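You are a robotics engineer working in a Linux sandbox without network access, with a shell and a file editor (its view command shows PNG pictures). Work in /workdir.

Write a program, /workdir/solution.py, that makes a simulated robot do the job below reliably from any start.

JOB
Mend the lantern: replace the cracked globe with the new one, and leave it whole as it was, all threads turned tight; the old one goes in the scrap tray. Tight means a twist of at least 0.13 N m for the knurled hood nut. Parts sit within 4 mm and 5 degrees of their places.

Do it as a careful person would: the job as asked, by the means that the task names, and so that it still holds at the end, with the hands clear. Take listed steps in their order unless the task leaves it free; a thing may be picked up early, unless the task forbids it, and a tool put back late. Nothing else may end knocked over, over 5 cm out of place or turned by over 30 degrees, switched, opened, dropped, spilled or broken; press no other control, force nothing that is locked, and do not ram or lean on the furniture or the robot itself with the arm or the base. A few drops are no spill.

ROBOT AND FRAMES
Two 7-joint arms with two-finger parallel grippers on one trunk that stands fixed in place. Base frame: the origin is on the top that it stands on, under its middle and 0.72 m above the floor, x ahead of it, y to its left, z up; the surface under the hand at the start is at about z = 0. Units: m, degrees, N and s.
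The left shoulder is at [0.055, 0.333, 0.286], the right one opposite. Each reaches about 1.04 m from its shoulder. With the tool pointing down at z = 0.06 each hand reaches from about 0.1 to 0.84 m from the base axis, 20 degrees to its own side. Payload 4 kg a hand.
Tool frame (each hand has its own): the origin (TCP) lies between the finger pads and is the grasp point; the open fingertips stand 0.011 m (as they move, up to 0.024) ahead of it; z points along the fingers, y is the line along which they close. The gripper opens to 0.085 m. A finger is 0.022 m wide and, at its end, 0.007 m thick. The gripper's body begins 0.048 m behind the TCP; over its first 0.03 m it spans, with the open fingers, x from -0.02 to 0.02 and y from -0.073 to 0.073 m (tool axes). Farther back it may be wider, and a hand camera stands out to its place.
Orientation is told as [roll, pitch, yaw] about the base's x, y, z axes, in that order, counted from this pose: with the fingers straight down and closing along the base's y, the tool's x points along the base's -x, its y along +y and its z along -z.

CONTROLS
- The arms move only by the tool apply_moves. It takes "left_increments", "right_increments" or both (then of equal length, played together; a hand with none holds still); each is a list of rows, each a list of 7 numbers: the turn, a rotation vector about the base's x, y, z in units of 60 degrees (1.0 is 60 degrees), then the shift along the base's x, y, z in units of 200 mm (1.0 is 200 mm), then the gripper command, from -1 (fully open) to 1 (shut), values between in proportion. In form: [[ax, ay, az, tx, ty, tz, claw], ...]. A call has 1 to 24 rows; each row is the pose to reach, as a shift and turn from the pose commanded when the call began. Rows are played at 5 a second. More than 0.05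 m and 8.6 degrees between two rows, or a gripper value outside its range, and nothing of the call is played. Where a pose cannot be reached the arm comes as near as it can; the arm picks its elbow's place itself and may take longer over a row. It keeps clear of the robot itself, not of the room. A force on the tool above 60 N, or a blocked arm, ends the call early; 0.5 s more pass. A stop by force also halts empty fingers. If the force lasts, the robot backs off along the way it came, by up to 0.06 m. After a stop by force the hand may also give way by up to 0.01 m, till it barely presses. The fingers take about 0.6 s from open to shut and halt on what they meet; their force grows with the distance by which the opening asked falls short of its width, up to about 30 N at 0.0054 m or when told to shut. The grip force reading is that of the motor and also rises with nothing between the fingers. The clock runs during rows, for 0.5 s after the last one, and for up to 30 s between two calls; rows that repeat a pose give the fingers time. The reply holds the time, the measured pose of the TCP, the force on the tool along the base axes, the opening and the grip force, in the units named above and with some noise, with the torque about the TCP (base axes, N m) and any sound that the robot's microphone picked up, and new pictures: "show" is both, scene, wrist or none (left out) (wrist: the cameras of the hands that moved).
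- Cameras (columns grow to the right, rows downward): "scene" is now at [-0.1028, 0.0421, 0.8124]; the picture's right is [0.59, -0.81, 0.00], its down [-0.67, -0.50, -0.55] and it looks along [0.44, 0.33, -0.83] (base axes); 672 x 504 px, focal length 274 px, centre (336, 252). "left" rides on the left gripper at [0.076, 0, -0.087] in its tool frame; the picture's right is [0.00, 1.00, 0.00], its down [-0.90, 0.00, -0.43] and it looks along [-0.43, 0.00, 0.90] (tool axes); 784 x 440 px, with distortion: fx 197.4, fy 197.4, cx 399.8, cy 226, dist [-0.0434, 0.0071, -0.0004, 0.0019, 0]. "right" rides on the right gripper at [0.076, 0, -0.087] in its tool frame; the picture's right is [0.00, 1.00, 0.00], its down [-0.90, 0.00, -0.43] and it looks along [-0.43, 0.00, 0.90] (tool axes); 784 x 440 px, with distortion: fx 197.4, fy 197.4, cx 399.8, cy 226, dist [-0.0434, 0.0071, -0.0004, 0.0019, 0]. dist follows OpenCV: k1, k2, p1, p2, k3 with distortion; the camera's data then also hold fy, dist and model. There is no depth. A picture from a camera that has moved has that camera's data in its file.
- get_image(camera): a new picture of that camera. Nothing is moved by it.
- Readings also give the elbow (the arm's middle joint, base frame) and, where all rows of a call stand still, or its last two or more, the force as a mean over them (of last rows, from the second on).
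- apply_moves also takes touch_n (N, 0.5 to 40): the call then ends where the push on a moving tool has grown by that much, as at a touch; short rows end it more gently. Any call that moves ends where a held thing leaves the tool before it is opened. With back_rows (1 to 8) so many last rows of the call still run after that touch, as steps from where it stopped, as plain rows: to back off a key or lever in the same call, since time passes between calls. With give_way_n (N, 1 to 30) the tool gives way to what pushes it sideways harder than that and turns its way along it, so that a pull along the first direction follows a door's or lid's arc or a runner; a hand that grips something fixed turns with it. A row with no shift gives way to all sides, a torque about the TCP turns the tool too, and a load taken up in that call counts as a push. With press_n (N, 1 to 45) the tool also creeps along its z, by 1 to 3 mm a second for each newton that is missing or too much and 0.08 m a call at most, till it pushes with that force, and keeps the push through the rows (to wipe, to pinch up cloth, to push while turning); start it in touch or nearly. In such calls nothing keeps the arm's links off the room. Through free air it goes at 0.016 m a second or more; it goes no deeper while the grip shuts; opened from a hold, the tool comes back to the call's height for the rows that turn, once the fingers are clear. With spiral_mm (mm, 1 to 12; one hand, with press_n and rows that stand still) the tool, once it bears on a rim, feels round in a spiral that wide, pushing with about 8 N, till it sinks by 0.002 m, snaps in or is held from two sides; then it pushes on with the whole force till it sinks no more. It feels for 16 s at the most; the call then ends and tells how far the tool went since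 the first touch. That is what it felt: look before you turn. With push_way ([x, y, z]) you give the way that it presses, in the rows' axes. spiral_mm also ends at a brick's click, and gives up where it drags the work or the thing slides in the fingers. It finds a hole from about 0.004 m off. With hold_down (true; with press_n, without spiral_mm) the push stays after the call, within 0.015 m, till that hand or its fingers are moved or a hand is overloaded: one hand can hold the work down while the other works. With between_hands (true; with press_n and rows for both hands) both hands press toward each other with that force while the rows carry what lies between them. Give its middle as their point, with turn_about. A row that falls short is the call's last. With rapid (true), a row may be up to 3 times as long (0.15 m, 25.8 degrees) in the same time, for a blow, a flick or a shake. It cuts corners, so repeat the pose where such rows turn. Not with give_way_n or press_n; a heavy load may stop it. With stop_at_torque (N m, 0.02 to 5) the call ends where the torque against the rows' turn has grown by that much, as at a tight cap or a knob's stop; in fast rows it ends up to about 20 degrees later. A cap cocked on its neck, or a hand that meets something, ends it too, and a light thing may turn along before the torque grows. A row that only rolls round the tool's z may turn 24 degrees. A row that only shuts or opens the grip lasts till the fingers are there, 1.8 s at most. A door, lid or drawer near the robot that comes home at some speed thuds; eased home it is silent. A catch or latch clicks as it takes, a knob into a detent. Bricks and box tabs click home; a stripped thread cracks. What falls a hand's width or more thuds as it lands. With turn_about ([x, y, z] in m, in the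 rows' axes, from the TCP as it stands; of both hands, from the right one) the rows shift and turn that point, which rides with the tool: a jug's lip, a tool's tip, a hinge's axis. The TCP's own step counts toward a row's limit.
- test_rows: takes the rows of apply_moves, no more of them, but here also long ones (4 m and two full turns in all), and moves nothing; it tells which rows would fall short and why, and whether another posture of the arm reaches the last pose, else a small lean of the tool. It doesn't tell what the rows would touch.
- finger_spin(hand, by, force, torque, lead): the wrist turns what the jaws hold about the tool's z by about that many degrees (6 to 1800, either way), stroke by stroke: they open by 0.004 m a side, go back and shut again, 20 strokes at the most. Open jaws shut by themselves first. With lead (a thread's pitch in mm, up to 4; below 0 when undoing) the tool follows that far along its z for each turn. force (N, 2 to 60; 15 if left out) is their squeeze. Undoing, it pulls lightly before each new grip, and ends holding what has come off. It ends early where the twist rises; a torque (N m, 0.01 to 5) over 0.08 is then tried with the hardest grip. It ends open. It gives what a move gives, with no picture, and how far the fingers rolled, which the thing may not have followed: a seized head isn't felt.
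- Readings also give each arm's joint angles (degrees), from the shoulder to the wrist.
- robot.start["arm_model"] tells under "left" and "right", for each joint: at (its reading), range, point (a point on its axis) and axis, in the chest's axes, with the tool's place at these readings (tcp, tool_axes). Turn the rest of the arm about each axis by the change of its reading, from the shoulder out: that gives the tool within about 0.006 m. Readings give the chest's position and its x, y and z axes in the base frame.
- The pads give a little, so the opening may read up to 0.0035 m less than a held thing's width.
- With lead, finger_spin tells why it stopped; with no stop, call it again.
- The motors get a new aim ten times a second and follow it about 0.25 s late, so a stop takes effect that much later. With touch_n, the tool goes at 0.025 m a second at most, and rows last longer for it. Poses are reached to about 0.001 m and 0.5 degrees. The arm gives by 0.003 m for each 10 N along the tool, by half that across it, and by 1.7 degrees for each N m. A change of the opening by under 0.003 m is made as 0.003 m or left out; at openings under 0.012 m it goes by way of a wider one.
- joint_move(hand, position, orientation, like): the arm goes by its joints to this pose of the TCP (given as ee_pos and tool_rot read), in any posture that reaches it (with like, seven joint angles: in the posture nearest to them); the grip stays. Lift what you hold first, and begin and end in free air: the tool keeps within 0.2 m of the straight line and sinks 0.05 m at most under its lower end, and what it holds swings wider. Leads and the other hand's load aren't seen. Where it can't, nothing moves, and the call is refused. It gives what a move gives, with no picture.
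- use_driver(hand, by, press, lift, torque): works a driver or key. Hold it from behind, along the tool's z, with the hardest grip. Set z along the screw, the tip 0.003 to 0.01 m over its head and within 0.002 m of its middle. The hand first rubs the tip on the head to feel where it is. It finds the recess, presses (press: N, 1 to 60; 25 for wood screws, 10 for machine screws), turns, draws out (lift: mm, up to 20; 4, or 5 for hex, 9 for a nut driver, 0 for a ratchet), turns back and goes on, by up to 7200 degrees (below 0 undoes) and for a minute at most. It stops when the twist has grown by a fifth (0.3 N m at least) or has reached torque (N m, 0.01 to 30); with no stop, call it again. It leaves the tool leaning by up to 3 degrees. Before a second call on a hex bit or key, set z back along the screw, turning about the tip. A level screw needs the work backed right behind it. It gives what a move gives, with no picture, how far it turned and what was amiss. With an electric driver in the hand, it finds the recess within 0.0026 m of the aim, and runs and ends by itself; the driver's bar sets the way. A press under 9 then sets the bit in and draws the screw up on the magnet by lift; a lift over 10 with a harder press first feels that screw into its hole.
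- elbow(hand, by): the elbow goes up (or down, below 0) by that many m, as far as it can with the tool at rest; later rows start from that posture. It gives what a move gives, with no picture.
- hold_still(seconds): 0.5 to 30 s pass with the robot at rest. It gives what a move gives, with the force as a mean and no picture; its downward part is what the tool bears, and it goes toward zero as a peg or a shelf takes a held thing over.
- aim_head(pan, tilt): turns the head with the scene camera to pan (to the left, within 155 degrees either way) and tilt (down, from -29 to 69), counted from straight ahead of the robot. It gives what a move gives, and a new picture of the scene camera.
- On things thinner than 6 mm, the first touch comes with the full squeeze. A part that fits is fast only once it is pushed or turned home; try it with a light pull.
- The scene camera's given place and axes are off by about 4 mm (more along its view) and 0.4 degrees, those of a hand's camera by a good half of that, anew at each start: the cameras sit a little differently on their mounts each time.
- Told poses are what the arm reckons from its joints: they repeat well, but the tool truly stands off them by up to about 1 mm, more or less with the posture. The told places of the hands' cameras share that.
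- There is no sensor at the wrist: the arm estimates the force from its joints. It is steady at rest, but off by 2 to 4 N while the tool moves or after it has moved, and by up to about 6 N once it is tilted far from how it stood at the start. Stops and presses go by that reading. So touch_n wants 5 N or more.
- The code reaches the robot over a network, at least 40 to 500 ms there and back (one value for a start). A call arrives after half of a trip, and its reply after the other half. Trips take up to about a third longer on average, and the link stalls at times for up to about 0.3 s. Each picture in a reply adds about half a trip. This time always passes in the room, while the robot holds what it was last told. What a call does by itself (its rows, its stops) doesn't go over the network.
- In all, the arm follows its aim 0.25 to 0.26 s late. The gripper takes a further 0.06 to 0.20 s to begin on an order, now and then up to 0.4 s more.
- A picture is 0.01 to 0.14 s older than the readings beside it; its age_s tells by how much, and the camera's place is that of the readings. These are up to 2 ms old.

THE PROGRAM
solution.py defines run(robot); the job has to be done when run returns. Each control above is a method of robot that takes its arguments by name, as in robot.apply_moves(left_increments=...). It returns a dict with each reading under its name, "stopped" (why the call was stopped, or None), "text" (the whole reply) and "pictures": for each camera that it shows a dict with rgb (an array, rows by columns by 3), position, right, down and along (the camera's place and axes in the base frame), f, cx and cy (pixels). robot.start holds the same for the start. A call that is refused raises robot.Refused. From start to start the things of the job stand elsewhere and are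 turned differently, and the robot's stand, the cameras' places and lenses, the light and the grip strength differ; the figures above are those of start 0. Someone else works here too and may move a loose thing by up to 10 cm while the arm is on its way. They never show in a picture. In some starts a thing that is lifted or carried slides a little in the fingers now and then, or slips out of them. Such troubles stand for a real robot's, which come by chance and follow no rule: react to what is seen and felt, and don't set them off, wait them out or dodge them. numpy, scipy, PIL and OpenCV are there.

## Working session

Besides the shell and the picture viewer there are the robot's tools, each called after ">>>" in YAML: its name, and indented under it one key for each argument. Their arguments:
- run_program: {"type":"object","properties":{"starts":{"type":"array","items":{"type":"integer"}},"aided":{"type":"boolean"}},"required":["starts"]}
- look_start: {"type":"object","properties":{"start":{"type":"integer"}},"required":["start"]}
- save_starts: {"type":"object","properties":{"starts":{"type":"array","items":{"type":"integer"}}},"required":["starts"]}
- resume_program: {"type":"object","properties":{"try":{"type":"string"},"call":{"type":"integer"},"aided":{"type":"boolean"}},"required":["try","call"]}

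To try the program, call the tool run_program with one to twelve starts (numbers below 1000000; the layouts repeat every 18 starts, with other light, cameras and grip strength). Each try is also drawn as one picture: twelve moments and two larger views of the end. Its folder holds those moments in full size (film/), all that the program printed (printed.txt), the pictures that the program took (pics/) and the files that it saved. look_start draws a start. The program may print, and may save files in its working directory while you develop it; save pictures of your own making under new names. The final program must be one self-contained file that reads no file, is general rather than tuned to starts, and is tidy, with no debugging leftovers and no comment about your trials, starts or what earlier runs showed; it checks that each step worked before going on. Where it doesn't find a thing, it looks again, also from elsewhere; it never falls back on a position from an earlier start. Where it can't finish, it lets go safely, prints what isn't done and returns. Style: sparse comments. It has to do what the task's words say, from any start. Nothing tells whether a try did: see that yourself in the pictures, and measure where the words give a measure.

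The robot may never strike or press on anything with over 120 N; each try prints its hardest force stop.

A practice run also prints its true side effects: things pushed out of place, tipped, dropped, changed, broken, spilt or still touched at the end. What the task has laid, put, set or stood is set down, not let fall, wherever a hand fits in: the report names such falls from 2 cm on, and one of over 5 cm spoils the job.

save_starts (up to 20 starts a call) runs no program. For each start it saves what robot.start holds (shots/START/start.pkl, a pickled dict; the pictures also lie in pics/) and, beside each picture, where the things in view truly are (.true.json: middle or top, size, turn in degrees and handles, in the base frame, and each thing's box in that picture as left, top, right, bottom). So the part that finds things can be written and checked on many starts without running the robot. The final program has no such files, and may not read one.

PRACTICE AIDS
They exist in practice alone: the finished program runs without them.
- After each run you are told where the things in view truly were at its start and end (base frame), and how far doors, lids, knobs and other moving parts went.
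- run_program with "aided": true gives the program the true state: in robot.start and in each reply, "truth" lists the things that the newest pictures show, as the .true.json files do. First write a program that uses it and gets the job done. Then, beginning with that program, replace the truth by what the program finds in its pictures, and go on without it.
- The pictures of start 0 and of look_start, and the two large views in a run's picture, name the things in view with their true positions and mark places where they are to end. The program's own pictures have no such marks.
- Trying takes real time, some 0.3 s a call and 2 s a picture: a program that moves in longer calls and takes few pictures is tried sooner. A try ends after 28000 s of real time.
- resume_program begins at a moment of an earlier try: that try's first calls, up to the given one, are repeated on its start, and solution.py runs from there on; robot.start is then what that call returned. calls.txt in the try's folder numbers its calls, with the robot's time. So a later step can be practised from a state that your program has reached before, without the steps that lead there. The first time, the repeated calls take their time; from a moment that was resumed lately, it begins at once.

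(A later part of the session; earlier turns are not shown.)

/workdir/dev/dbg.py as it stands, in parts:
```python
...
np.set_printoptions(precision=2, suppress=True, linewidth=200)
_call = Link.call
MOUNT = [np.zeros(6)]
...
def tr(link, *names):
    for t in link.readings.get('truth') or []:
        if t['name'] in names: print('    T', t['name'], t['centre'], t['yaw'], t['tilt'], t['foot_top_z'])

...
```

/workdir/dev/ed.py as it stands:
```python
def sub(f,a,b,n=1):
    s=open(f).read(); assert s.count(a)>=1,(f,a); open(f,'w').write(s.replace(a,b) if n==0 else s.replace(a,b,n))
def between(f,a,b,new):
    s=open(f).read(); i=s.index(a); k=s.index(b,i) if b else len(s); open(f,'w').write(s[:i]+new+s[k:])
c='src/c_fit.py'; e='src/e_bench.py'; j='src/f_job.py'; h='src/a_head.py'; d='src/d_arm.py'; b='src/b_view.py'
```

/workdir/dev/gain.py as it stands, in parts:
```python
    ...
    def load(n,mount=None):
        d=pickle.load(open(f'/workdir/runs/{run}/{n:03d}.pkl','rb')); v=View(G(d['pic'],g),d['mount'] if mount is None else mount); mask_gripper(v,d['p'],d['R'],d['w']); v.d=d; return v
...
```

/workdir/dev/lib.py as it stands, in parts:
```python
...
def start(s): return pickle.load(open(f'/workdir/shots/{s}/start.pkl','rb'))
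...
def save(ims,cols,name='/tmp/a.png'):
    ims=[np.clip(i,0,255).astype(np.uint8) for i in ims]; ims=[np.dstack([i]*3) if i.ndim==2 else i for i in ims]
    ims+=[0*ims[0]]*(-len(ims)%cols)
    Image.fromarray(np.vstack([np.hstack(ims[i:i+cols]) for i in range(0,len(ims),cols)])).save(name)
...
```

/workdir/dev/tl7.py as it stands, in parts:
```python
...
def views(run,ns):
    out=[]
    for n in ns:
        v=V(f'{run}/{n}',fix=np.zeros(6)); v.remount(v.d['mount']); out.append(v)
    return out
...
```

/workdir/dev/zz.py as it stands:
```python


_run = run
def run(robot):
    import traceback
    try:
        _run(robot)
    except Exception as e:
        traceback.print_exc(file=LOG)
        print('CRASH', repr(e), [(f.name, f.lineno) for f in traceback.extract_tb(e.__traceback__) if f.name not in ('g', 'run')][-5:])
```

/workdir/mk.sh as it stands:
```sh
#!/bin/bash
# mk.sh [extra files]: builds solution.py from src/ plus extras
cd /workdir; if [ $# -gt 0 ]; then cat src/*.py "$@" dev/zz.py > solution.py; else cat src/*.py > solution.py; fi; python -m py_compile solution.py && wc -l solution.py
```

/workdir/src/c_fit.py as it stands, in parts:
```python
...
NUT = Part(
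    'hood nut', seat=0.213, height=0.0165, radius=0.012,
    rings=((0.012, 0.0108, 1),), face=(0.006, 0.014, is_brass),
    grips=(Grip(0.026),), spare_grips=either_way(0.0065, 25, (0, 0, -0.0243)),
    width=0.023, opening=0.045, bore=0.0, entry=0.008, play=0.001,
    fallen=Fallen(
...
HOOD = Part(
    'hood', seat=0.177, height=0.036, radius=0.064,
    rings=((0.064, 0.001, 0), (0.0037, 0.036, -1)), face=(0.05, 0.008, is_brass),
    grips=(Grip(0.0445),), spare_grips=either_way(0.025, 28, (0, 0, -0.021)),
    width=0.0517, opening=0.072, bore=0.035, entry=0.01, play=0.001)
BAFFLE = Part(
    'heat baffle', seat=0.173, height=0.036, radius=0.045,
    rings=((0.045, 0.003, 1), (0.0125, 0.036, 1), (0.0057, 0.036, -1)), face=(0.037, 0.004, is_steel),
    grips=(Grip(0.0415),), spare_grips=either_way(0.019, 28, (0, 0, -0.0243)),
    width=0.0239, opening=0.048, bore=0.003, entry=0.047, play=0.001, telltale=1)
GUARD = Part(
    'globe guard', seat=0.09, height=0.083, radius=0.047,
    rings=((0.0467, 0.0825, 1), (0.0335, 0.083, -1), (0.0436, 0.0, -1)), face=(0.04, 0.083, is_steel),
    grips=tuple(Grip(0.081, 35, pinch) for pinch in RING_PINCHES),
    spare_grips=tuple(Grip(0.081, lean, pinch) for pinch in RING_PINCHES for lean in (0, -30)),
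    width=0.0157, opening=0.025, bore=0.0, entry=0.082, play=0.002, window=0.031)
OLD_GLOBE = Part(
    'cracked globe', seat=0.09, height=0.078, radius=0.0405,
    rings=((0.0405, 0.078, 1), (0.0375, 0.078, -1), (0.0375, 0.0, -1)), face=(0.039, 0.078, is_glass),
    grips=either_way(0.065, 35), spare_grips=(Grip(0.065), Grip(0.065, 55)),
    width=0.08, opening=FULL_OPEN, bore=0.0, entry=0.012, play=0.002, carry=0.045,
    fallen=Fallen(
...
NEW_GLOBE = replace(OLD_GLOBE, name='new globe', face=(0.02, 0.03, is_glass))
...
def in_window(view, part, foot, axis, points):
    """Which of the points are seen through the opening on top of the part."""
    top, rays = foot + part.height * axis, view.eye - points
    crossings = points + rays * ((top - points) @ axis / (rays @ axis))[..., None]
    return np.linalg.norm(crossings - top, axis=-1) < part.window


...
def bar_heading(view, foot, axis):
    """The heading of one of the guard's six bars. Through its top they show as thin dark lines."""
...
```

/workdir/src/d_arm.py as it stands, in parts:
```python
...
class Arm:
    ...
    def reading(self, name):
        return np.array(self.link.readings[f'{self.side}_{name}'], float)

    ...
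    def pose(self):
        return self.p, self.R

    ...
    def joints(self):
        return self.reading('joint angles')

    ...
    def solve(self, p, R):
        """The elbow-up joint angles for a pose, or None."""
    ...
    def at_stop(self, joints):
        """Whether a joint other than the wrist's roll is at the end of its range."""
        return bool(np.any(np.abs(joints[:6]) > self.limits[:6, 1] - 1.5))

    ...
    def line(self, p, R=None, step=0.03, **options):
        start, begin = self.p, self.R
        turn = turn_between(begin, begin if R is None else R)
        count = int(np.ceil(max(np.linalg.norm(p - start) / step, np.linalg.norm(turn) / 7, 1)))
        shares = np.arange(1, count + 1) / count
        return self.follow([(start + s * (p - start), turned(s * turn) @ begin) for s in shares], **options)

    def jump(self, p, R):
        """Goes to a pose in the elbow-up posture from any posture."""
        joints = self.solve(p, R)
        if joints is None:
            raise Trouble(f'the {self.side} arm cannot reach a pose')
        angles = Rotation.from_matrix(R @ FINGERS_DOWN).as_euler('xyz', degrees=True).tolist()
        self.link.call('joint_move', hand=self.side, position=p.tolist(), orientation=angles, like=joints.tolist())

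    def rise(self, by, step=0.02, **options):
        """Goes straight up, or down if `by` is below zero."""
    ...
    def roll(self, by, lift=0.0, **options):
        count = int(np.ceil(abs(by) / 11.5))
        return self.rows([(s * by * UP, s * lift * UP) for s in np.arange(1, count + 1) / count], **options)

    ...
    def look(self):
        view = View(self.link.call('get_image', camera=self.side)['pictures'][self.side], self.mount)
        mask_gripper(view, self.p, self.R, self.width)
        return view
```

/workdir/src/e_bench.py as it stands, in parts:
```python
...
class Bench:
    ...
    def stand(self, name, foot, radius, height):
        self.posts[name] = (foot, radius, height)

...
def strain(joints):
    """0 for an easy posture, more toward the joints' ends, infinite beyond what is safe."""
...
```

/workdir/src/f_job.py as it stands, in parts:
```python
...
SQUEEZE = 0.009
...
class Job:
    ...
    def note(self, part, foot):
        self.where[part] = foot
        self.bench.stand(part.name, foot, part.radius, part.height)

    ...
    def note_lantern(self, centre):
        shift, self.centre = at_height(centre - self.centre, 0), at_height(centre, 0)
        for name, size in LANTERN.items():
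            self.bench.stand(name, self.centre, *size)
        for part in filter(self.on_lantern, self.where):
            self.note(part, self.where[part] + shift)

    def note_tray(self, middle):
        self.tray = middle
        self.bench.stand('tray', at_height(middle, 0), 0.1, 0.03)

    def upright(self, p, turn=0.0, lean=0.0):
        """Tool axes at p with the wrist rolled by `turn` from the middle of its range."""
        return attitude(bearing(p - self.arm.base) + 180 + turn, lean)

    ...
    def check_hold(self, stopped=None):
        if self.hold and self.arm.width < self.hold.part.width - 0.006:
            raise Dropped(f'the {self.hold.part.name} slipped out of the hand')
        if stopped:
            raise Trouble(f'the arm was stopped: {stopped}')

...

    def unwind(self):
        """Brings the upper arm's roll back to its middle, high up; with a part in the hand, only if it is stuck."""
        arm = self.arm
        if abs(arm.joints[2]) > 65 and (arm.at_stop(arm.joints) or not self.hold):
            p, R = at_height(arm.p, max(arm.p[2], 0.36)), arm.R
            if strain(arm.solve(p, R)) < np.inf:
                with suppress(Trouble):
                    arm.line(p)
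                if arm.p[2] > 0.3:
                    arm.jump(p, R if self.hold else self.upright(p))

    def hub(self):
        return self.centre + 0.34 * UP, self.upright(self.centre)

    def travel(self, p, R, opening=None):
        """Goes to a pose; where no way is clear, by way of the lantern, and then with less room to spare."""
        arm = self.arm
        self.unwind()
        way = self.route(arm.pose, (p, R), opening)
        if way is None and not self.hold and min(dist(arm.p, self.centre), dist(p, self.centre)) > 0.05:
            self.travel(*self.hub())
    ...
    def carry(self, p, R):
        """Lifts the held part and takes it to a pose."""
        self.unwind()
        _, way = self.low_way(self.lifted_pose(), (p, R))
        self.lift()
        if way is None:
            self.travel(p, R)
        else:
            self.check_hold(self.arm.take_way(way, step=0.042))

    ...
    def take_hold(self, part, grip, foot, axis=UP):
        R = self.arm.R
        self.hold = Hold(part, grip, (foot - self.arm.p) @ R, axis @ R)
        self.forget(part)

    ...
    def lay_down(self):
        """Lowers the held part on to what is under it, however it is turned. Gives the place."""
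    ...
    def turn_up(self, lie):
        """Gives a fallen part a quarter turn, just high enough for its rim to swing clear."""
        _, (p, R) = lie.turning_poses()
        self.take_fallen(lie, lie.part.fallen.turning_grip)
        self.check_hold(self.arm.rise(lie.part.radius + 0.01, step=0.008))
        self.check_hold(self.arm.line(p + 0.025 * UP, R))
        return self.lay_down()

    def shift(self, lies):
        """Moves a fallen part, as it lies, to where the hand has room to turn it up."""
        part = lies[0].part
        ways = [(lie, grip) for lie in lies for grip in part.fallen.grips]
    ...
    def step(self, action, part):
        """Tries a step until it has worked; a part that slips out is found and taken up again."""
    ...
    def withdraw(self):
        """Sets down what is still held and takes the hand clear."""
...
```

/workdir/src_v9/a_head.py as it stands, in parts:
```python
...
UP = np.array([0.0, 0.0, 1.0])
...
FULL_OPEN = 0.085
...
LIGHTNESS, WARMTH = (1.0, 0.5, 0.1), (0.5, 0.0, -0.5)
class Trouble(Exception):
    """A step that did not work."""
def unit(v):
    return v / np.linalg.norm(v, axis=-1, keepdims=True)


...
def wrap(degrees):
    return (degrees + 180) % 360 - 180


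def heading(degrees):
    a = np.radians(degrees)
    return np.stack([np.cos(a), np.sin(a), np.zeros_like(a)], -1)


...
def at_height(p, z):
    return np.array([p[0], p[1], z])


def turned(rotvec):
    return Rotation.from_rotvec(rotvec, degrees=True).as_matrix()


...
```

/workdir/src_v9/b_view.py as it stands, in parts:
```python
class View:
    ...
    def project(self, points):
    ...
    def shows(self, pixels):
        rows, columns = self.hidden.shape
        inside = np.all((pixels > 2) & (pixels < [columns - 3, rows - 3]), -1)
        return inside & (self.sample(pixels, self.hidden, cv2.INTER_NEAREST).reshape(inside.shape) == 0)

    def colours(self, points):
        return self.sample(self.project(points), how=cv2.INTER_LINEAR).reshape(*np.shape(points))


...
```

```bash
cd /workdir && python - <<'EOF'
import pickle,numpy as np
s=pickle.load(open('/workdir/shots/11/start.pkl','rb'))
import json
print(list(s.keys())[:40])
EOF
cat > dev/e16.py <<'EOF'


def run(robot):
    if 'arm_model' not in robot.start:
        print('no arm model'); return
    job = Job(robot); arm = job.arm = job.arms[0]; b = job.bench
    arm.mount = MOUNT[0] = np.array([.0011, -.00219, .00242, -.45, .24, -.07])
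    idle = job.arms[1]
    b.stand('idle hand', idle.p, 0.08, 0.4); b.stand('idle arm', idle.base, 0.07, 0.8)
    b.ground, b.room, vox = pickle.load(open('/workdir/runs/041_start353/map.pk', 'rb')); b.clutter = cKDTree(vox)
    hull = np.zeros(b.room.shape, np.uint8); cv2.fillConvexPoly(hull, cv2.convexHull(np.argwhere(b.room > 0)[:, ::-1].astype(np.int32)), 1)
    b.inland = ndimage.distance_transform_edt(hull) * .01
    job.note_lantern(np.array([.2536, .283, 0])); job.note_tray(np.array([.4505, .508, .004]))
    for p, f in ((NUT, (.474, .303)), (HOOD, (.634, .403)), (BAFFLE, (.554, .303)), (GUARD, (.634, .563))): job.note(p, np.r_[f, 0])
    job.note(OLD_GLOBE, job.tray)
    arm.claw = 1 - 2 * (NEW_GLOBE.width - SQUEEZE) / FULL_OPEN
    job.take_hold(NEW_GLOBE, NEW_GLOBE.grips[1], arm.p - 0.065 * UP)
    job.step(job.put_on, NEW_GLOBE)
    print('done', job.where[NEW_GLOBE]); job.withdraw()
EOF
./mk.sh dev/dbg.py dev/e16.py
```

```text
['stopped', 'text', 'time', 'left_ee_pos', 'left_tool_rot', 'left_force', 'left_torque', 'left_grip_width', 'left_gripper_force', 'left_joint angles', 'left_elbow', 'right_ee_pos', 'right_tool_rot', 'right_force', 'right_torque', 'right_grip_width', 'right_gripper_force', 'right_joint angles', 'right_elbow', 'chest position', 'chest axes', 'head pan, tilt', 'pictures', 'arm_model']
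1928 solution.py
```

>>> resume_program:
  try: "041_start353"
  call: 207
  aided: true

```text
start 353: the program ran to its end; ended at 504 s after 0 calls; force stops 0; side effects: sl globe is still touched; picture: runs/044_start353/film.png
truly, at the start (base frame, m): globe middle [0.125, 0.147, 0.039], turned 74.0 degrees; globe guard middle [0.255, 0.283, 0.132], turned -135.0 degrees; lantern hood middle [0.255, 0.283, 0.195], turned -135.0 degrees; knurled hood nut middle [0.255, 0.283, 0.221], turned -135.0 degrees; cracked globe middle [0.255, 0.283, 0.129], turned -135.0 degrees; scrap top [0.453, 0.509, 0.004], turned -135.0 degrees; lantern leaflet middle [0.341, -0.003, 0.133], turned -120.0 degrees; storm lantern middle [0.256, 0.285, 0.11], turned -135.0 degrees
truly, at the end (base frame, m): globe middle [0.304, 0.502, 0.224], turned -158.0 degrees; globe guard middle [0.635, 0.563, 0.042], turned -91.0 degrees; heat baffle middle [0.554, 0.303, 0.018], turned -115.0 degrees; lantern hood middle [0.634, 0.403, 0.018], turned -114.0 degrees; knurled hood nut middle [0.475, 0.302, 0.008], turned 111.0 degrees; cracked globe middle [0.452, 0.508, 0.043], turned -109.0 degrees; scrap top [0.453, 0.509, 0.004], turned -135.0 degrees; scrap tray middle [0.453, 0.509, 0.015], turned -135.0 degrees; storm lantern middle [0.256, 0.285, 0.11], turned -135.0 degrees
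CRASH AttributeError("'Link' object has no attribute 'n'") [('step', 1785), ('empty_hand', 1770), ('park', 1475)]
```

```bash
cd /workdir && sed -i 's/^_call = Link.call/_call = Link.call; Link.n = 0/' dev/dbg.py && ./mk.sh dev/dbg.py dev/e16.py
```

```text
1928 solution.py
```

>>> resume_program:
  try: "041_start353"
  call: 207
  aided: true

```text
start 353: the program ran to its end; ended at 530 s after 8 calls; force stops 0; side effects: sl globe is still touched; picture: runs/045_start353/film.png
truly, at the start (base frame, m): globe middle [0.125, 0.147, 0.039], turned 74.0 degrees; globe guard middle [0.255, 0.283, 0.132], turned -135.0 degrees; lantern hood middle [0.255, 0.283, 0.195], turned -135.0 degrees; knurled hood nut middle [0.255, 0.283, 0.221], turned -135.0 degrees; cracked globe middle [0.255, 0.283, 0.129], turned -135.0 degrees; scrap top [0.453, 0.509, 0.004], turned -135.0 degrees; lantern leaflet middle [0.341, -0.003, 0.133], turned -120.0 degrees; storm lantern middle [0.256, 0.285, 0.11], turned -135.0 degrees
truly, at the end (base frame, m): globe middle [0.301, 0.498, 0.324], turned -158.0 degrees; globe guard middle [0.635, 0.563, 0.042], turned -91.0 degrees; heat baffle middle [0.554, 0.303, 0.018], turned -115.0 degrees; lantern hood middle [0.634, 0.403, 0.018], turned -114.0 degrees; knurled hood nut middle [0.475, 0.302, 0.008], turned 111.0 degrees; cracked globe middle [0.452, 0.508, 0.043], turned -109.0 degrees; scrap top [0.453, 0.509, 0.004], turned -135.0 degrees; scrap tray middle [0.453, 0.509, 0.015], turned -135.0 degrees; storm lantern middle [0.256, 0.285, 0.11], turned -135.0 degrees
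#1 [510] left hand out of reach, approached as far as the arm can: row 3 (row 3: joint 1, 6 at its end (1 is at the shoulder); short by 0.01 m and 0.0 degrees)
TROUBLE the left arm fell short of a pose
TROUBLE joint_move was refused: it found no way there; nothing moved
#2 [517] left hand out of reach, approached as far as the arm can: row 1 (row 1: joint 1, 6 at its end (1 is at the shoulder); short by 0.008 m and 0.0 degrees)
TROUBLE the left arm fell short of a pose
TROUBLE joint_move was refused: it found no way there; nothing moved
#3 [523] left hand out of reach, approached as far as the arm can: row 1 (row 1: joint 1, 6 at its end (1 is at the shoulder); short by 0.018 m and 0.0 degrees)
TROUBLE the left arm fell short of a pose
TROUBLE joint_move was refused: it found no way there; nothing moved
#4 [529] left hand out of reach, approached as far as the arm can: row 1 (row 1: joint 1, 6 at its end (1 is at the shoulder); short by 0.01 m and 0.0 degrees)
TROUBLE the left arm fell short of a pose
TROUBLE joint_move was refused: it found no way there; nothing moved
CRASH Trouble('joint_move was refused: it found no way there; nothing moved') [('carry', 1141), ('unwind', 1099), ('jump', 620), ('_logged', 1836), ('call', 488)]
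```

```bash
cd /workdir && python - <<'EOF'
s=open('/workdir/dev/e16.py').read()
s=s[:s.index("    job.step(job.put_on")]+'''    Trouble.__init__ = Exception.__init__
    def rep(t): print(t, (arm.p * 1000).round(), arm.joints.round(), arm.reading('elbow'), arm.width)
    rep('start')
    with suppress(Trouble): arm.rise(0.06)
    rep('risen')
    R0 = arm.R
    for name, p in (('hub', job.centre + 0.4 * UP), ('out', arm.base + 0.42 * unit(at_height(arm.p, 0) - arm.base) + 0.4 * UP), ('here', at_height(arm.p, 0.4))):
        for turn in (0, -45, 45, -90, 90, 180):
            R = turned(turn * UP) @ R0
            if strain(arm.solve(p, R)) == np.inf: continue
            try:
                arm.jump(p, R); rep(f'OK {name} {turn}'); arm.look(); tr(job.link, 'globe'); return
            except Trouble as e: print(name, turn, str(e)[:60])
'''
open('/workdir/dev/e17.py','w').write(s)
EOF
./mk.sh dev/dbg.py dev/e17.py
```

```text
1939 solution.py
```

>>> resume_program:
  try: "041_start353"
  call: 207
  aided: true

```text
start 353: the program ran to its end; ended at 520 s after 7 calls; force stops 0; side effects: sl globe is still touched; picture: runs/046_start353/film.png
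truly, at the start (base frame, m): globe middle [0.125, 0.147, 0.039], turned 74.0 degrees; globe guard middle [0.255, 0.283, 0.132], turned -135.0 degrees; lantern hood middle [0.255, 0.283, 0.195], turned -135.0 degrees; knurled hood nut middle [0.255, 0.283, 0.221], turned -135.0 degrees; cracked globe middle [0.255, 0.283, 0.129], turned -135.0 degrees; scrap top [0.453, 0.509, 0.004], turned -135.0 degrees; lantern leaflet middle [0.341, -0.003, 0.133], turned -120.0 degrees; storm lantern middle [0.256, 0.285, 0.11], turned -135.0 degrees
truly, at the end (base frame, m): globe middle [0.253, 0.282, 0.374], turned 23.0 degrees; globe guard middle [0.635, 0.563, 0.042], turned -91.0 degrees; heat baffle middle [0.554, 0.303, 0.018], turned -115.0 degrees; lantern hood middle [0.634, 0.403, 0.018], turned -114.0 degrees; knurled hood nut middle [0.475, 0.302, 0.008], turned 111.0 degrees; cracked globe middle [0.452, 0.508, 0.043], turned -109.0 degrees; scrap top [0.453, 0.509, 0.004], turned -135.0 degrees; storm lantern middle [0.256, 0.285, 0.11], turned -135.0 degrees; lantern leaflet middle [0.341, -0.003, 0.133], turned -120.0 degrees
start [303. 501. 250.] [-175.  -57.  -90.   89.  -29.  112.   55.] [0.41 0.29 0.51] 0.0796
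risen [303. 501. 310.] [-176.  -52.  -89.   83.  -24.  118.   54.] [0.39 0.29 0.54] 0.0796
hub 0 joint_move was refused: it found no way there; nothing moved
hub 45 joint_move was refused: it found no way there; nothing moved
hub -90 joint_move was refused: it found no way there; nothing moved
hub 90 joint_move was refused: it found no way there; nothing moved
OK hub 180 [254. 283. 400.] [ 70. -22.  -1. 116.  33.  96.  74.] [0.01 0.48 0.68] 0.0796
    T globe [0.253, 0.282, 0.374] 23.0 0 [0.335, 0.414]
```

```bash
cd /workdir && python - <<'EOF'
exec(open('/workdir/dev/ed.py').read())
between(j,'    def unwind(self):','    def hub(self):','''    def unwind(self):
        """Brings the upper arm's roll back to its middle, with the empty hand high up."""
        arm = self.arm
        if not self.hold and abs(arm.joints[2]) > 65:
            p = at_height(arm.p, max(arm.p[2], 0.36))
            if strain(arm.solve(p, arm.R)) < np.inf:
                self.check_hold(arm.line(p))
                arm.jump(p, self.upright(p))

    def get_unstuck(self):
        """Takes an arm that has wound itself up to a joint's end to above the lantern, by its joints."""
        arm, p = self.arm, self.centre + 0.4 * UP
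        with suppress(Trouble):
            arm.rise(max(0.02, 0.32 - arm.p[2]))
        for R in turned(np.arange(0, 360, 30)[:, None] * UP) @ arm.R:
            with suppress(Trouble):
                if arm.p[2] > 0.28 and strain(arm.solve(p, R)) < np.inf:
                    return arm.jump(p, R)

''')
sub(j,'''        """Lifts the held part and takes it to a pose."""
        self.unwind()
''','''        """Lifts the held part and takes it to a pose."""
''')
sub(j,'''            self.lay_down()
        elif self.hold:
            self.check_hold()''','''            self.lay_down()
        if self.arm.at_stop(self.arm.joints) and self.arm.joints[1] < -30:
            self.get_unstuck()
        if self.hold:
            self.check_hold()''')
EOF
./mk.sh dev/dbg.py dev/e16.py
```

```text
1937 solution.py
```

>>> resume_program:
  try: "041_start353"
  call: 207
  aided: true

```text
start 353: the program ran to its end; ended at 623 s after 53 calls; force stops 0; side effects: none; picture: runs/047_start353/film.png
truly, at the start (base frame, m): globe middle [0.125, 0.147, 0.039], turned 74.0 degrees; globe guard middle [0.255, 0.283, 0.132], turned -135.0 degrees; lantern hood middle [0.255, 0.283, 0.195], turned -135.0 degrees; knurled hood nut middle [0.255, 0.283, 0.221], turned -135.0 degrees; cracked globe middle [0.255, 0.283, 0.129], turned -135.0 degrees; scrap top [0.453, 0.509, 0.004], turned -135.0 degrees; lantern leaflet middle [0.341, -0.003, 0.133], turned -120.0 degrees; storm lantern middle [0.256, 0.285, 0.11], turned -135.0 degrees
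truly, at the end (base frame, m): globe middle [0.255, 0.284, 0.129], turned 90.0 degrees; globe guard middle [0.635, 0.563, 0.042], turned -91.0 degrees; heat baffle middle [0.554, 0.303, 0.018], turned -115.0 degrees; lantern hood middle [0.634, 0.403, 0.018], turned -114.0 degrees; knurled hood nut middle [0.475, 0.302, 0.008], turned 111.0 degrees; cracked globe middle [0.452, 0.508, 0.043], turned -109.0 degrees; scrap top [0.453, 0.509, 0.004], turned -135.0 degrees; storm lantern middle [0.256, 0.285, 0.11], turned -135.0 degrees; lantern leaflet middle [0.341, -0.003, 0.133], turned -120.0 degrees
TROUBLE joint_move was refused: it found no way there; nothing moved
TROUBLE joint_move was refused: it found no way there; nothing moved
TROUBLE joint_move was refused: it found no way there; nothing moved
TROUBLE joint_move was refused: it found no way there; nothing moved
TROUBLE joint_move was refused: it found no way there; nothing moved
done [0.25 0.28 0.09]
```

```bash
cd /workdir && rm -rf src_v10 && cp -r src src_v10 && ./mk.sh dev/dbg.py && awk 'length>120' src/*.py; df -h /workdir | tail -1
```

```text
1918 solution.py
/dev/vda        252G   18G   64G  23% /
```

>>> run_program:
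  starts: [353,359,360,361,362,363,364,365,366,367,368,369]
  aided: true

```text
start 353: the program ran to its end; ended at 890 s after 387 calls; force stops 0; side effects: none; picture: runs/048_start353/film.png
truly, at the start (base frame, m): globe middle [0.125, 0.147, 0.039], turned 74.0 degrees; globe guard middle [0.255, 0.283, 0.132], turned -135.0 degrees; lantern hood middle [0.255, 0.283, 0.195], turned -135.0 degrees; knurled hood nut middle [0.255, 0.283, 0.221], turned -135.0 degrees; cracked globe middle [0.255, 0.283, 0.129], turned -135.0 degrees; scrap top [0.453, 0.509, 0.004], turned -135.0 degrees; lantern leaflet middle [0.341, -0.003, 0.133], turned -120.0 degrees; storm lantern middle [0.256, 0.285, 0.11], turned -135.0 degrees
truly, at the end (base frame, m): globe middle [0.253, 0.283, 0.129], turned 130.0 degrees; globe guard middle [0.253, 0.282, 0.132], turned -141.0 degrees; lantern hood middle [0.254, 0.282, 0.195], turned -134.0 degrees; knurled hood nut middle [0.253, 0.282, 0.221], turned 87.0 degrees; cracked globe middle [0.452, 0.509, 0.043], turned -109.0 degrees; scrap top [0.453, 0.509, 0.004], turned -135.0 degrees; storm lantern middle [0.255, 0.284, 0.11], turned -138.0 degrees; lantern leaflet middle [0.341, -0.003, 0.133], turned -120.0 degrees
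#386 [887] tighten() -> True
The lantern is mended.

start 359: the program ran to its end; ended at 828 s after 360 calls; force stops 0; side effects: none; picture: runs/048_start359/film.png
truly, at the start (base frame, m): globe middle [0.028, 0.15, 0.039], turned -144.0 degrees; globe guard middle [0.255, 0.283, 0.132], turned -135.0 degrees; lantern hood middle [0.255, 0.283, 0.195], turned -135.0 degrees; knurled hood nut middle [0.255, 0.283, 0.221], turned -135.0 degrees; cracked globe middle [0.255, 0.283, 0.129], turned -135.0 degrees; scrap top [0.453, 0.509, 0.004], turned -135.0 degrees; lantern leaflet middle [0.3, 0.005, 0.133], turned -122.0 degrees; scrap tray middle [0.453, 0.509, 0.015], turned -135.0 degrees
truly, at the end (base frame, m): globe middle [0.255, 0.282, 0.129], turned -119.0 degrees; globe guard middle [0.255, 0.281, 0.132], turned -138.0 degrees; lantern hood middle [0.254, 0.283, 0.195], turned -136.0 degrees; knurled hood nut middle [0.254, 0.282, 0.221], turned -145.0 degrees; cracked globe middle [0.453, 0.507, 0.043], turned -107.0 degrees; scrap top [0.453, 0.509, 0.004], turned -135.0 degrees; storm lantern middle [0.256, 0.284, 0.11], turned -135.0 degrees; lantern leaflet middle [0.3, 0.005, 0.133], turned -122.0 degrees
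#359 [825] tighten() -> True
The lantern is mended.

start 360: the program ran to its end; ended at 767 s after 381 calls; force stops 0; side effects: none; picture: runs/048_start360/film.png
truly, at the start (base frame, m): globe middle [0.153, 0.187, 0.039], turned 76.0 degrees; globe guard middle [0.255, 0.283, 0.132], turned -135.0 degrees; lantern hood middle [0.255, 0.283, 0.195], turned -135.0 degrees; knurled hood nut middle [0.255, 0.283, 0.221], turned -135.0 degrees; cracked globe middle [0.255, 0.283, 0.129], turned -135.0 degrees; scrap top [0.453, 0.509, 0.004], turned -135.0 degrees; lantern leaflet middle [0.37, 0.014, 0.133], turned -133.0 degrees; storm lantern middle [0.256, 0.285, 0.11], turned -135.0 degrees
truly, at the end (base frame, m): globe middle [0.256, 0.282, 0.129], turned 149.0 degrees; globe guard middle [0.256, 0.282, 0.132], turned -136.0 degrees; lantern hood middle [0.255, 0.283, 0.195], turned -136.0 degrees; knurled hood nut middle [0.255, 0.282, 0.221], turned 83.0 degrees; cracked globe middle [0.452, 0.51, 0.043], turned -107.0 degrees; scrap top [0.453, 0.509, 0.004], turned -135.0 degrees; storm lantern middle [0.257, 0.284, 0.11], turned -136.0 degrees; lantern leaflet middle [0.37, 0.014, 0.133], turned -133.0 degrees
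#380 [765] tighten() -> True
The lantern is mended.

start 361: the program ran to its end; ended at 848 s after 388 calls; force stops 0; side effects: none; picture: runs/048_start361/film.png
truly, at the start (base frame, m): globe middle [0.493, 0.244, 0.039], turned 142.0 degrees; globe guard middle [0.311, 0.142, 0.132], turned 45.0 degrees; lantern hood middle [0.311, 0.142, 0.195], turned 45.0 degrees; knurled hood nut middle [0.311, 0.142, 0.221], turned 45.0 degrees; cracked globe middle [0.311, 0.142, 0.129], turned 45.0 degrees; scrap top [0.113, -0.085, 0.004], turned 45.0 degrees; lantern leaflet middle [0.355, 0.539, 0.133], turned 58.0 degrees; storm lantern middle [0.309, 0.14, 0.11], turned 45.0 degrees
truly, at the end (base frame, m): globe middle [0.31, 0.141, 0.129], turned 97.0 degrees; globe guard middle [0.311, 0.141, 0.132], turned 44.0 degrees; lantern hood middle [0.31, 0.142, 0.195], turned 44.0 degrees; knurled hood nut middle [0.311, 0.142, 0.221], turned -88.0 degrees; cracked globe middle [0.113, -0.083, 0.043], turned -20.0 degrees; scrap top [0.113, -0.085, 0.004], turned 45.0 degrees; storm lantern middle [0.309, 0.14, 0.11], turned 45.0 degrees
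#387 [846] tighten() -> True
The lantern is mended.

start 362: the program ran to its end; ended at 788 s after 373 calls; force stops 0; side effects: none; picture: runs/048_start362/film.png
truly, at the start (base frame, m): globe middle [0.431, 0.263, 0.039], turned -17.0 degrees; globe guard middle [0.311, 0.142, 0.132], turned 45.0 degrees; lantern hood middle [0.311, 0.142, 0.195], turned 45.0 degrees; knurled hood nut middle [0.311, 0.142, 0.221], turned 45.0 degrees; cracked globe middle [0.311, 0.142, 0.129], turned 45.0 degrees; scrap top [0.113, -0.085, 0.004], turned 45.0 degrees; storm lantern middle [0.309, 0.14, 0.11], turned 45.0 degrees
truly, at the end (base frame, m): globe middle [0.311, 0.141, 0.129], turned -13.0 degrees; globe guard middle [0.311, 0.141, 0.132], turned 43.0 degrees; lantern hood middle [0.312, 0.141, 0.195], turned 44.0 degrees; knurled hood nut middle [0.311, 0.141, 0.221], turned 42.0 degrees; cracked globe middle [0.112, -0.083, 0.043], turned -21.0 degrees; scrap top [0.113, -0.085, 0.004], turned 45.0 degrees; storm lantern middle [0.309, 0.139, 0.11], turned 45.0 degrees
#372 [786] tighten() -> True
The lantern is mended.

start 363: the program ran to its end; ended at 786 s after 398 calls; force stops 0; side effects: none; picture: runs/048_start363/film.png
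truly, at the start (base frame, m): globe middle [0.153, 0.168, 0.039], turned 96.0 degrees; globe guard middle [0.255, 0.283, 0.132], turned -135.0 degrees; lantern hood middle [0.255, 0.283, 0.195], turned -135.0 degrees; knurled hood nut middle [0.255, 0.283, 0.221], turned -135.0 degrees; cracked globe middle [0.255, 0.283, 0.129], turned -135.0 degrees; scrap top [0.453, 0.509, 0.004], turned -135.0 degrees; lantern leaflet middle [0.396, -0.018, 0.133], turned -126.0 degrees; scrap tray middle [0.453, 0.509, 0.015], turned -135.0 degrees; storm lantern middle [0.256, 0.285, 0.11], turned -135.0 degrees
truly, at the end (base frame, m): globe middle [0.256, 0.282, 0.129], turned 152.0 degrees; globe guard middle [0.255, 0.282, 0.132], turned -136.0 degrees; lantern hood middle [0.256, 0.283, 0.195], turned -136.0 degrees; knurled hood nut middle [0.255, 0.283, 0.221], turned 114.0 degrees; cracked globe middle [0.45, 0.509, 0.043], turned -107.0 degrees; scrap top [0.453, 0.509, 0.004], turned -135.0 degrees; storm lantern middle [0.257, 0.284, 0.11], turned -136.0 degrees; lantern leaflet middle [0.396, -0.018, 0.133], turned -126.0 degrees
#397 [784] tighten() -> True
The lantern is mended.

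start 364: the program ran to its end; ended at 840 s after 390 calls; force stops 0; side effects: none; picture: runs/048_start364/film.png
truly, at the start (base frame, m): globe middle [0.581, 0.36, 0.039], turned 144.0 degrees; globe guard middle [0.382, 0.212, 0.132], turned 45.0 degrees; lantern hood middle [0.382, 0.212, 0.195], turned 45.0 degrees; knurled hood nut middle [0.382, 0.212, 0.221], turned 45.0 degrees; cracked globe middle [0.382, 0.212, 0.129], turned 45.0 degrees; scrap top [0.184, -0.014, 0.004], turned 45.0 degrees; storm lantern middle [0.38, 0.21, 0.11], turned 45.0 degrees; lantern leaflet middle [0.407, 0.552, 0.133], turned 39.0 degrees
truly, at the end (base frame, m): globe middle [0.381, 0.211, 0.129], turned 120.0 degrees; globe guard middle [0.381, 0.211, 0.132], turned 43.0 degrees; lantern hood middle [0.382, 0.211, 0.195], turned 45.0 degrees; knurled hood nut middle [0.381, 0.211, 0.221], turned -69.0 degrees; cracked globe middle [0.185, -0.013, 0.043], turned -35.0 degrees; scrap top [0.184, -0.014, 0.004], turned 45.0 degrees; storm lantern middle [0.379, 0.209, 0.11], turned 45.0 degrees; lantern leaflet middle [0.407, 0.552, 0.133], turned 39.0 degrees
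#389 [838] tighten() -> True
The lantern is mended.

start 365: the program ran to its end; ended at 806 s after 387 calls; force stops 0; side effects: none; picture: runs/048_start365/film.png
truly, at the start (base frame, m): globe middle [0.181, 0.296, 0.039], turned -3.0 degrees; globe guard middle [0.12, 0.12, 0.132], turned 90.0 degrees; lantern hood middle [0.12, 0.12, 0.195], turned 90.0 degrees; knurled hood nut middle [0.12, 0.12, 0.221], turned 90.0 degrees; cracked globe middle [0.12, 0.12, 0.129], turned 90.0 degrees; scrap top [0.14, -0.18, 0.004], turned 90.0 degrees
truly, at the end (base frame, m): globe middle [0.118, 0.119, 0.129], turned -51.0 degrees; globe guard middle [0.119, 0.118, 0.132], turned 93.0 degrees; lantern hood middle [0.118, 0.12, 0.195], turned 90.0 degrees; knurled hood nut middle [0.119, 0.12, 0.221], turned -81.0 degrees; cracked globe middle [0.14, -0.18, 0.043], turned 103.0 degrees; scrap top [0.14, -0.18, 0.004], turned 90.0 degrees; storm lantern middle [0.119, 0.117, 0.11], turned 89.0 degrees; lantern leaflet middle [-0.123, 0.365, 0.133], turned 83.0 degrees
#386 [804] tighten() -> True
The lantern is mended.

start 366: the program ran to its end; ended at 755 s after 371 calls; force stops 0; side effects: none; picture: runs/048_start366/film.png
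truly, at the start (base frame, m): globe middle [0.482, 0.319, 0.039], turned -43.0 degrees; globe guard middle [0.382, 0.212, 0.132], turned 45.0 degrees; lantern hood middle [0.382, 0.212, 0.195], turned 45.0 degrees; knurled hood nut middle [0.382, 0.212, 0.221], turned 45.0 degrees; cracked globe middle [0.382, 0.212, 0.129], turned 45.0 degrees; scrap top [0.184, -0.014, 0.004], turned 45.0 degrees; lantern leaflet middle [0.296, 0.517, 0.133], turned 27.0 degrees
truly, at the end (base frame, m): globe middle [0.382, 0.213, 0.129], turned -22.0 degrees; globe guard middle [0.382, 0.212, 0.132], turned 47.0 degrees; lantern hood middle [0.382, 0.212, 0.195], turned 45.0 degrees; knurled hood nut middle [0.382, 0.212, 0.221], turned 29.0 degrees; cracked globe middle [0.185, -0.013, 0.043], turned -35.0 degrees; scrap top [0.184, -0.014, 0.004], turned 45.0 degrees; storm lantern middle [0.38, 0.21, 0.11], turned 45.0 degrees; lantern leaflet middle [0.296, 0.517, 0.133], turned 27.0 degrees
#370 [753] tighten() -> True
The lantern is mended.

start 367: the program ran to its end; ended at 861 s after 382 calls; force stops 0; side effects: none; picture: runs/048_start367/film.png
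truly, at the start (base frame, m): globe middle [0.105, 0.122, 0.039], turned 74.0 degrees; globe guard middle [0.255, 0.354, 0.132], turned -135.0 degrees; lantern hood middle [0.255, 0.354, 0.195], turned -135.0 degrees; knurled hood nut middle [0.255, 0.354, 0.221], turned -135.0 degrees; cracked globe middle [0.255, 0.354, 0.129], turned -135.0 degrees; scrap top [0.453, 0.58, 0.004], turned -135.0 degrees; lantern leaflet middle [0.407, 0.115, 0.133], turned -138.0 degrees; storm lantern middle [0.256, 0.355, 0.11], turned -135.0 degrees
truly, at the end (base frame, m): globe middle [0.256, 0.354, 0.129], turned 158.0 degrees; globe guard middle [0.255, 0.355, 0.132], turned -141.0 degrees; lantern hood middle [0.255, 0.354, 0.195], turned -135.0 degrees; knurled hood nut middle [0.255, 0.354, 0.221], turned 93.0 degrees; cracked globe middle [0.454, 0.581, 0.043], turned -133.0 degrees; scrap top [0.453, 0.58, 0.004], turned -135.0 degrees; storm lantern middle [0.257, 0.356, 0.11], turned -135.0 degrees; lantern leaflet middle [0.407, 0.115, 0.133], turned -138.0 degrees
#381 [859] tighten() -> True
The lantern is mended.

start 368: the program ran to its end; ended at 762 s after 389 calls; force stops 0; side effects: none; picture: runs/048_start368/film.png
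truly, at the start (base frame, m): globe middle [0.194, 0.154, 0.039], turned 111.0 degrees; globe guard middle [0.212, -0.042, 0.132], turned 135.0 degrees; lantern hood middle [0.212, -0.042, 0.195], turned 135.0 degrees; knurled hood nut middle [0.212, -0.042, 0.221], turned 135.0 degrees; cracked globe middle [0.212, -0.042, 0.129], turned 135.0 degrees; scrap top [0.438, -0.24, 0.004], turned 135.0 degrees; scrap tray middle [0.438, -0.24, 0.015], turned 135.0 degrees; storm lantern middle [0.214, -0.044, 0.11], turned 135.0 degrees
truly, at the end (base frame, m): globe middle [0.212, -0.043, 0.129], turned 88.0 degrees; globe guard middle [0.211, -0.045, 0.132], turned 134.0 degrees; lantern hood middle [0.212, -0.044, 0.195], turned 136.0 degrees; knurled hood nut middle [0.212, -0.043, 0.221], turned 10.0 degrees; cracked globe middle [0.436, -0.24, 0.043], turned 115.0 degrees; scrap top [0.438, -0.24, 0.004], turned 135.0 degrees; storm lantern middle [0.214, -0.045, 0.11], turned 135.0 degrees
#388 [760] tighten() -> True
The lantern is mended.

start 369: the program ran to its end; ended at 903 s after 386 calls; force stops 0; side effects: none; picture: runs/048_start369/film.png
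truly, at the start (base frame, m): globe middle [0.201, 0.166, 0.039], turned -116.0 degrees; globe guard middle [0.212, -0.042, 0.132], turned 135.0 degrees; lantern hood middle [0.212, -0.042, 0.195], turned 135.0 degrees; knurled hood nut middle [0.212, -0.042, 0.221], turned 135.0 degrees; cracked globe middle [0.212, -0.042, 0.129], turned 135.0 degrees; scrap top [0.438, -0.241, 0.004], turned 135.0 degrees; storm lantern middle [0.214, -0.044, 0.11], turned 135.0 degrees
truly, at the end (base frame, m): globe middle [0.211, -0.042, 0.129], turned -138.0 degrees; globe guard middle [0.212, -0.042, 0.132], turned 135.0 degrees; lantern hood middle [0.21, -0.043, 0.195], turned 136.0 degrees; knurled hood nut middle [0.211, -0.042, 0.221], turned 4.0 degrees; cracked globe middle [0.439, -0.241, 0.043], turned 117.0 degrees; scrap top [0.438, -0.241, 0.004], turned 135.0 degrees; storm lantern middle [0.213, -0.044, 0.11], turned 134.0 degrees
#385 [900] tighten() -> True
The lantern is mended.
```

```bash
cd /workdir; cat > dev/gy.py <<'EOF'
import pickle,glob,sys,re
for run in sys.argv[1:]:
    prev=None; out=[]
    L=open(f'/workdir/runs/{run}/log.txt').read()
    ev={}
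    for m in re.finditer(r'#(\d+) \[\d+\] (put_aside|put_on|pick|start_thread)\(([^,)]{0,12})',L): ev[int(m[1])]=m[2]+' '+m[3][:7]
    for f in sorted(glob.glob(f'/workdir/runs/{run}/[0-9][0-9][0-9].pkl')):
        T={t['name']:t for t in pickle.load(open(f,'rb'))['truth'] or []}
        if 'globe guard' not in T: continue
        g=T['globe guard']; now=(int(g['yaw']),int(g['centre'][2]*100),int(T['storm lantern']['yaw']) if 'storm lantern' in T else (prev[2] if prev else 0))
        n=int(f[-7:-4])
        if now!=prev: out.append(f"{n}:{now[0]}@{now[1]}/L{now[2]}")
        prev=now
    print(run,' '.join(out)); print('   ',[(k,v) for k,v in ev.items() if k>230], [m for m in re.findall(r'bars_as_before\(St\((\d+),35,-?1\)\) -> St\((\d+)',L)])
EOF
python dev/gy.py 048_start353 048_start367 048_start359 048_start365
```

```text
048_start353 5:-135@13/L-135 158:-94@7/L-135 164:-95@4/L-135 239:-137@28/L-135 244:-137@13/L-135 347:-138@13/L-135
    [(234, 'pick globe g'), (250, 'put_on globe g'), (267, 'pick heat ba'), (281, 'put_on heat ba'), (294, 'pick hood'), (315, 'put_on hood'), (326, 'pick hood nu'), (340, 'start_thread '), (386, 'put_on hood nu')] [('236', '236')]
048_start367 5:-135@13/L-135 156:-104@7/L-135 162:-104@4/L-135 236:-135@28/L-135 242:-141@13/L-135
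    [(231, 'pick globe g'), (248, 'put_on globe g'), (266, 'pick heat ba'), (278, 'put_on heat ba'), (293, 'pick hood'), (306, 'put_on hood'), (318, 'pick hood nu'), (332, 'start_thread '), (381, 'put_on hood nu')] [('257', '252')]
048_start359 5:-135@13/L-135 144:-87@7/L-135 150:-87@4/L-135 223:-138@28/L-135 228:-138@13/L-135 231:-137@13/L-135 320:-138@13/L-135
    [(231, 'put_on globe g'), (247, 'pick heat ba'), (258, 'put_on heat ba'), (271, 'pick hood'), (286, 'put_on hood'), (299, 'pick hood nu'), (313, 'start_thread '), (359, 'put_on hood nu')] [('236', '236')]
048_start365 5:90@13/L90 134:88@13/L90 156:108@7/L90 162:108@4/L90 235:92@28/L90 240:92@13/L90 342:93@13/L90 373:93@13/L89
    [(231, 'pick globe g'), (249, 'put_on globe g'), (266, 'pick heat ba'), (280, 'put_on heat ba'), (295, 'pick hood'), (309, 'put_on hood'), (321, 'pick hood nu'), (336, 'start_thread '), (386, 'put_on hood nu')] [('36', '36')]
```

```bash
cd /workdir && cat > dev/tl16.py <<'EOF'
__name__='x'
exec(open('/workdir/dev/tl7.py').read())
def cases(pats):
  for run in sorted(sum((glob.glob(f'/workdir/runs/{p}*') for p in pats),[])):
    run=run.split('/')[-1]
    try: L=open(f'/workdir/runs/{run}/log.txt').read()
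    except: continue
    for m in re.finditer(r'#(\d+) \[\d+\] look_in_hand\(\) -> <(\[.*?\]) t(\S+) s(\S+)> foot (\[.*?\]) ax (\[.*?\])',L):
        try: v=views(run,[f'{int(m[1]):03d}'])[0]
        except: continue
        if not .013<v.d['w']<.019 or float(m[4])<.45 or not v.d['truth']: continue
        t=[t for t in v.d['truth'] if t['name']=='globe guard']
        if not t: continue
        yield run,m[1],v,np.array(eval(m[2]))/1e3,unit(v.d['R']@np.array(eval(m[6]))),t[0]['yaw']
if sys.argv[0].endswith('tl16.py'):
  lo,hi=[],[]
  for run,n,v,f,a,y in cases(sys.argv[1:]):
    e=wrap(6*(bar_heading(v,f,a)-y))/6
    (lo if f[2]<.1 else hi).append(e)
    if abs(e)>1.9: print(run,n,f,e)
  print(np.round(lo,1),np.round(hi,1))
EOF
python dev/tl16.py 040 041 048
```

```text
040_start348 236 [0.38 0.21 0.24] -2.0
041_start355 161 [ 0.36 -0.03  0.03] -2.0
048_start367 236 [0.25 0.35 0.24] 5.0
[ 0.5 -0.5 -0.5 -0.5  1.   0.  -0.5 -0.5  0.  -1.  -0.5 -1.  -0.5 -0.5 -1.   0.  -1.  -2.  -0.5 -0.5 -0.5 -1.  -0.5 -1.   0.   1.   0.   0.5  0.  -0.5 -0.5 -0.5 -0.5] [-0.5 -0.5  0.  -1.  -0.5  0.5 -1.   0.  -2.   0.  -1.   0.5  0.  -0.5 -0.5 -0.5  0.   0.  -0.5 -0.5 -1.  -1.   0.5  0.  -0.5 -0.5 -0.5 -0.5 -0.5 -1.  -0.5  5.  -1.
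  0. ]
```

```bash
cd /workdir && cat > /tmp/v.py <<'EOF'
import sys; sys.argv=['x']
exec(open('/workdir/dev/tl16.py').read())
ims=[]
for run,n,v,f,a,y in cases(['048_start367','048_start360']):
    if f[2]<.1: continue
    angles, heights = np.arange(0, 360, 0.5), np.linspace(0.004, 0.06, 29)[:, None]
    points = f + heights[..., None] * a + 0.0445 * heading(angles)
    seen = v.shows(v.project(points)) & in_window(v, GUARD, f, a, points)
    c=v.colours(points); im=cv2.resize(np.where(seen[...,None],c,c*.3+[60,0,0]).astype(np.float32),(1080,120),interpolation=cv2.INTER_NEAREST)
    for k in range(6): x=int((y+60*k)%360*3); im[:10,x-1:x+2]=(0,255,0)
    u=v.project(f+a*.083).astype(int); crop=cv2.resize(v.picture['rgb'][max(u[1]-130,0):u[1]+110,u[0]-135:u[0]+135],(360,320))
    ims.append((im,crop))
    light = np.where(seen, c @ LIGHTNESS, 0)
    darker = (np.minimum(np.roll(light, 8, 1), np.roll(light, -8, 1)) - light).clip(0, 30) * seen
    s=ndimage.gaussian_filter1d(darker.reshape(-1, 120).sum(0), 2, mode='wrap'); print(run,y%60,s[::4].round().astype(int))
top=np.hstack([c for _,c in ims]+[np.zeros((320,360,3))])
save([np.vstack([top]+[i for i,_ in ims])],1)
EOF
python /tmp/v.py
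```

```text
048_start360 45.0 [ 19  19  18  47  37  19   5   1   8  24  24  57  64  37  36  95 157 157 110  34  31 250 960 874 149  18   5   8  27  23]
048_start367 45.0 [ 70  30  61  65  77  93  80  49  42  63  52  24   8  31  41  15   7   3   6  45 125 246 308 145 194 381 211 191 169  74]
```

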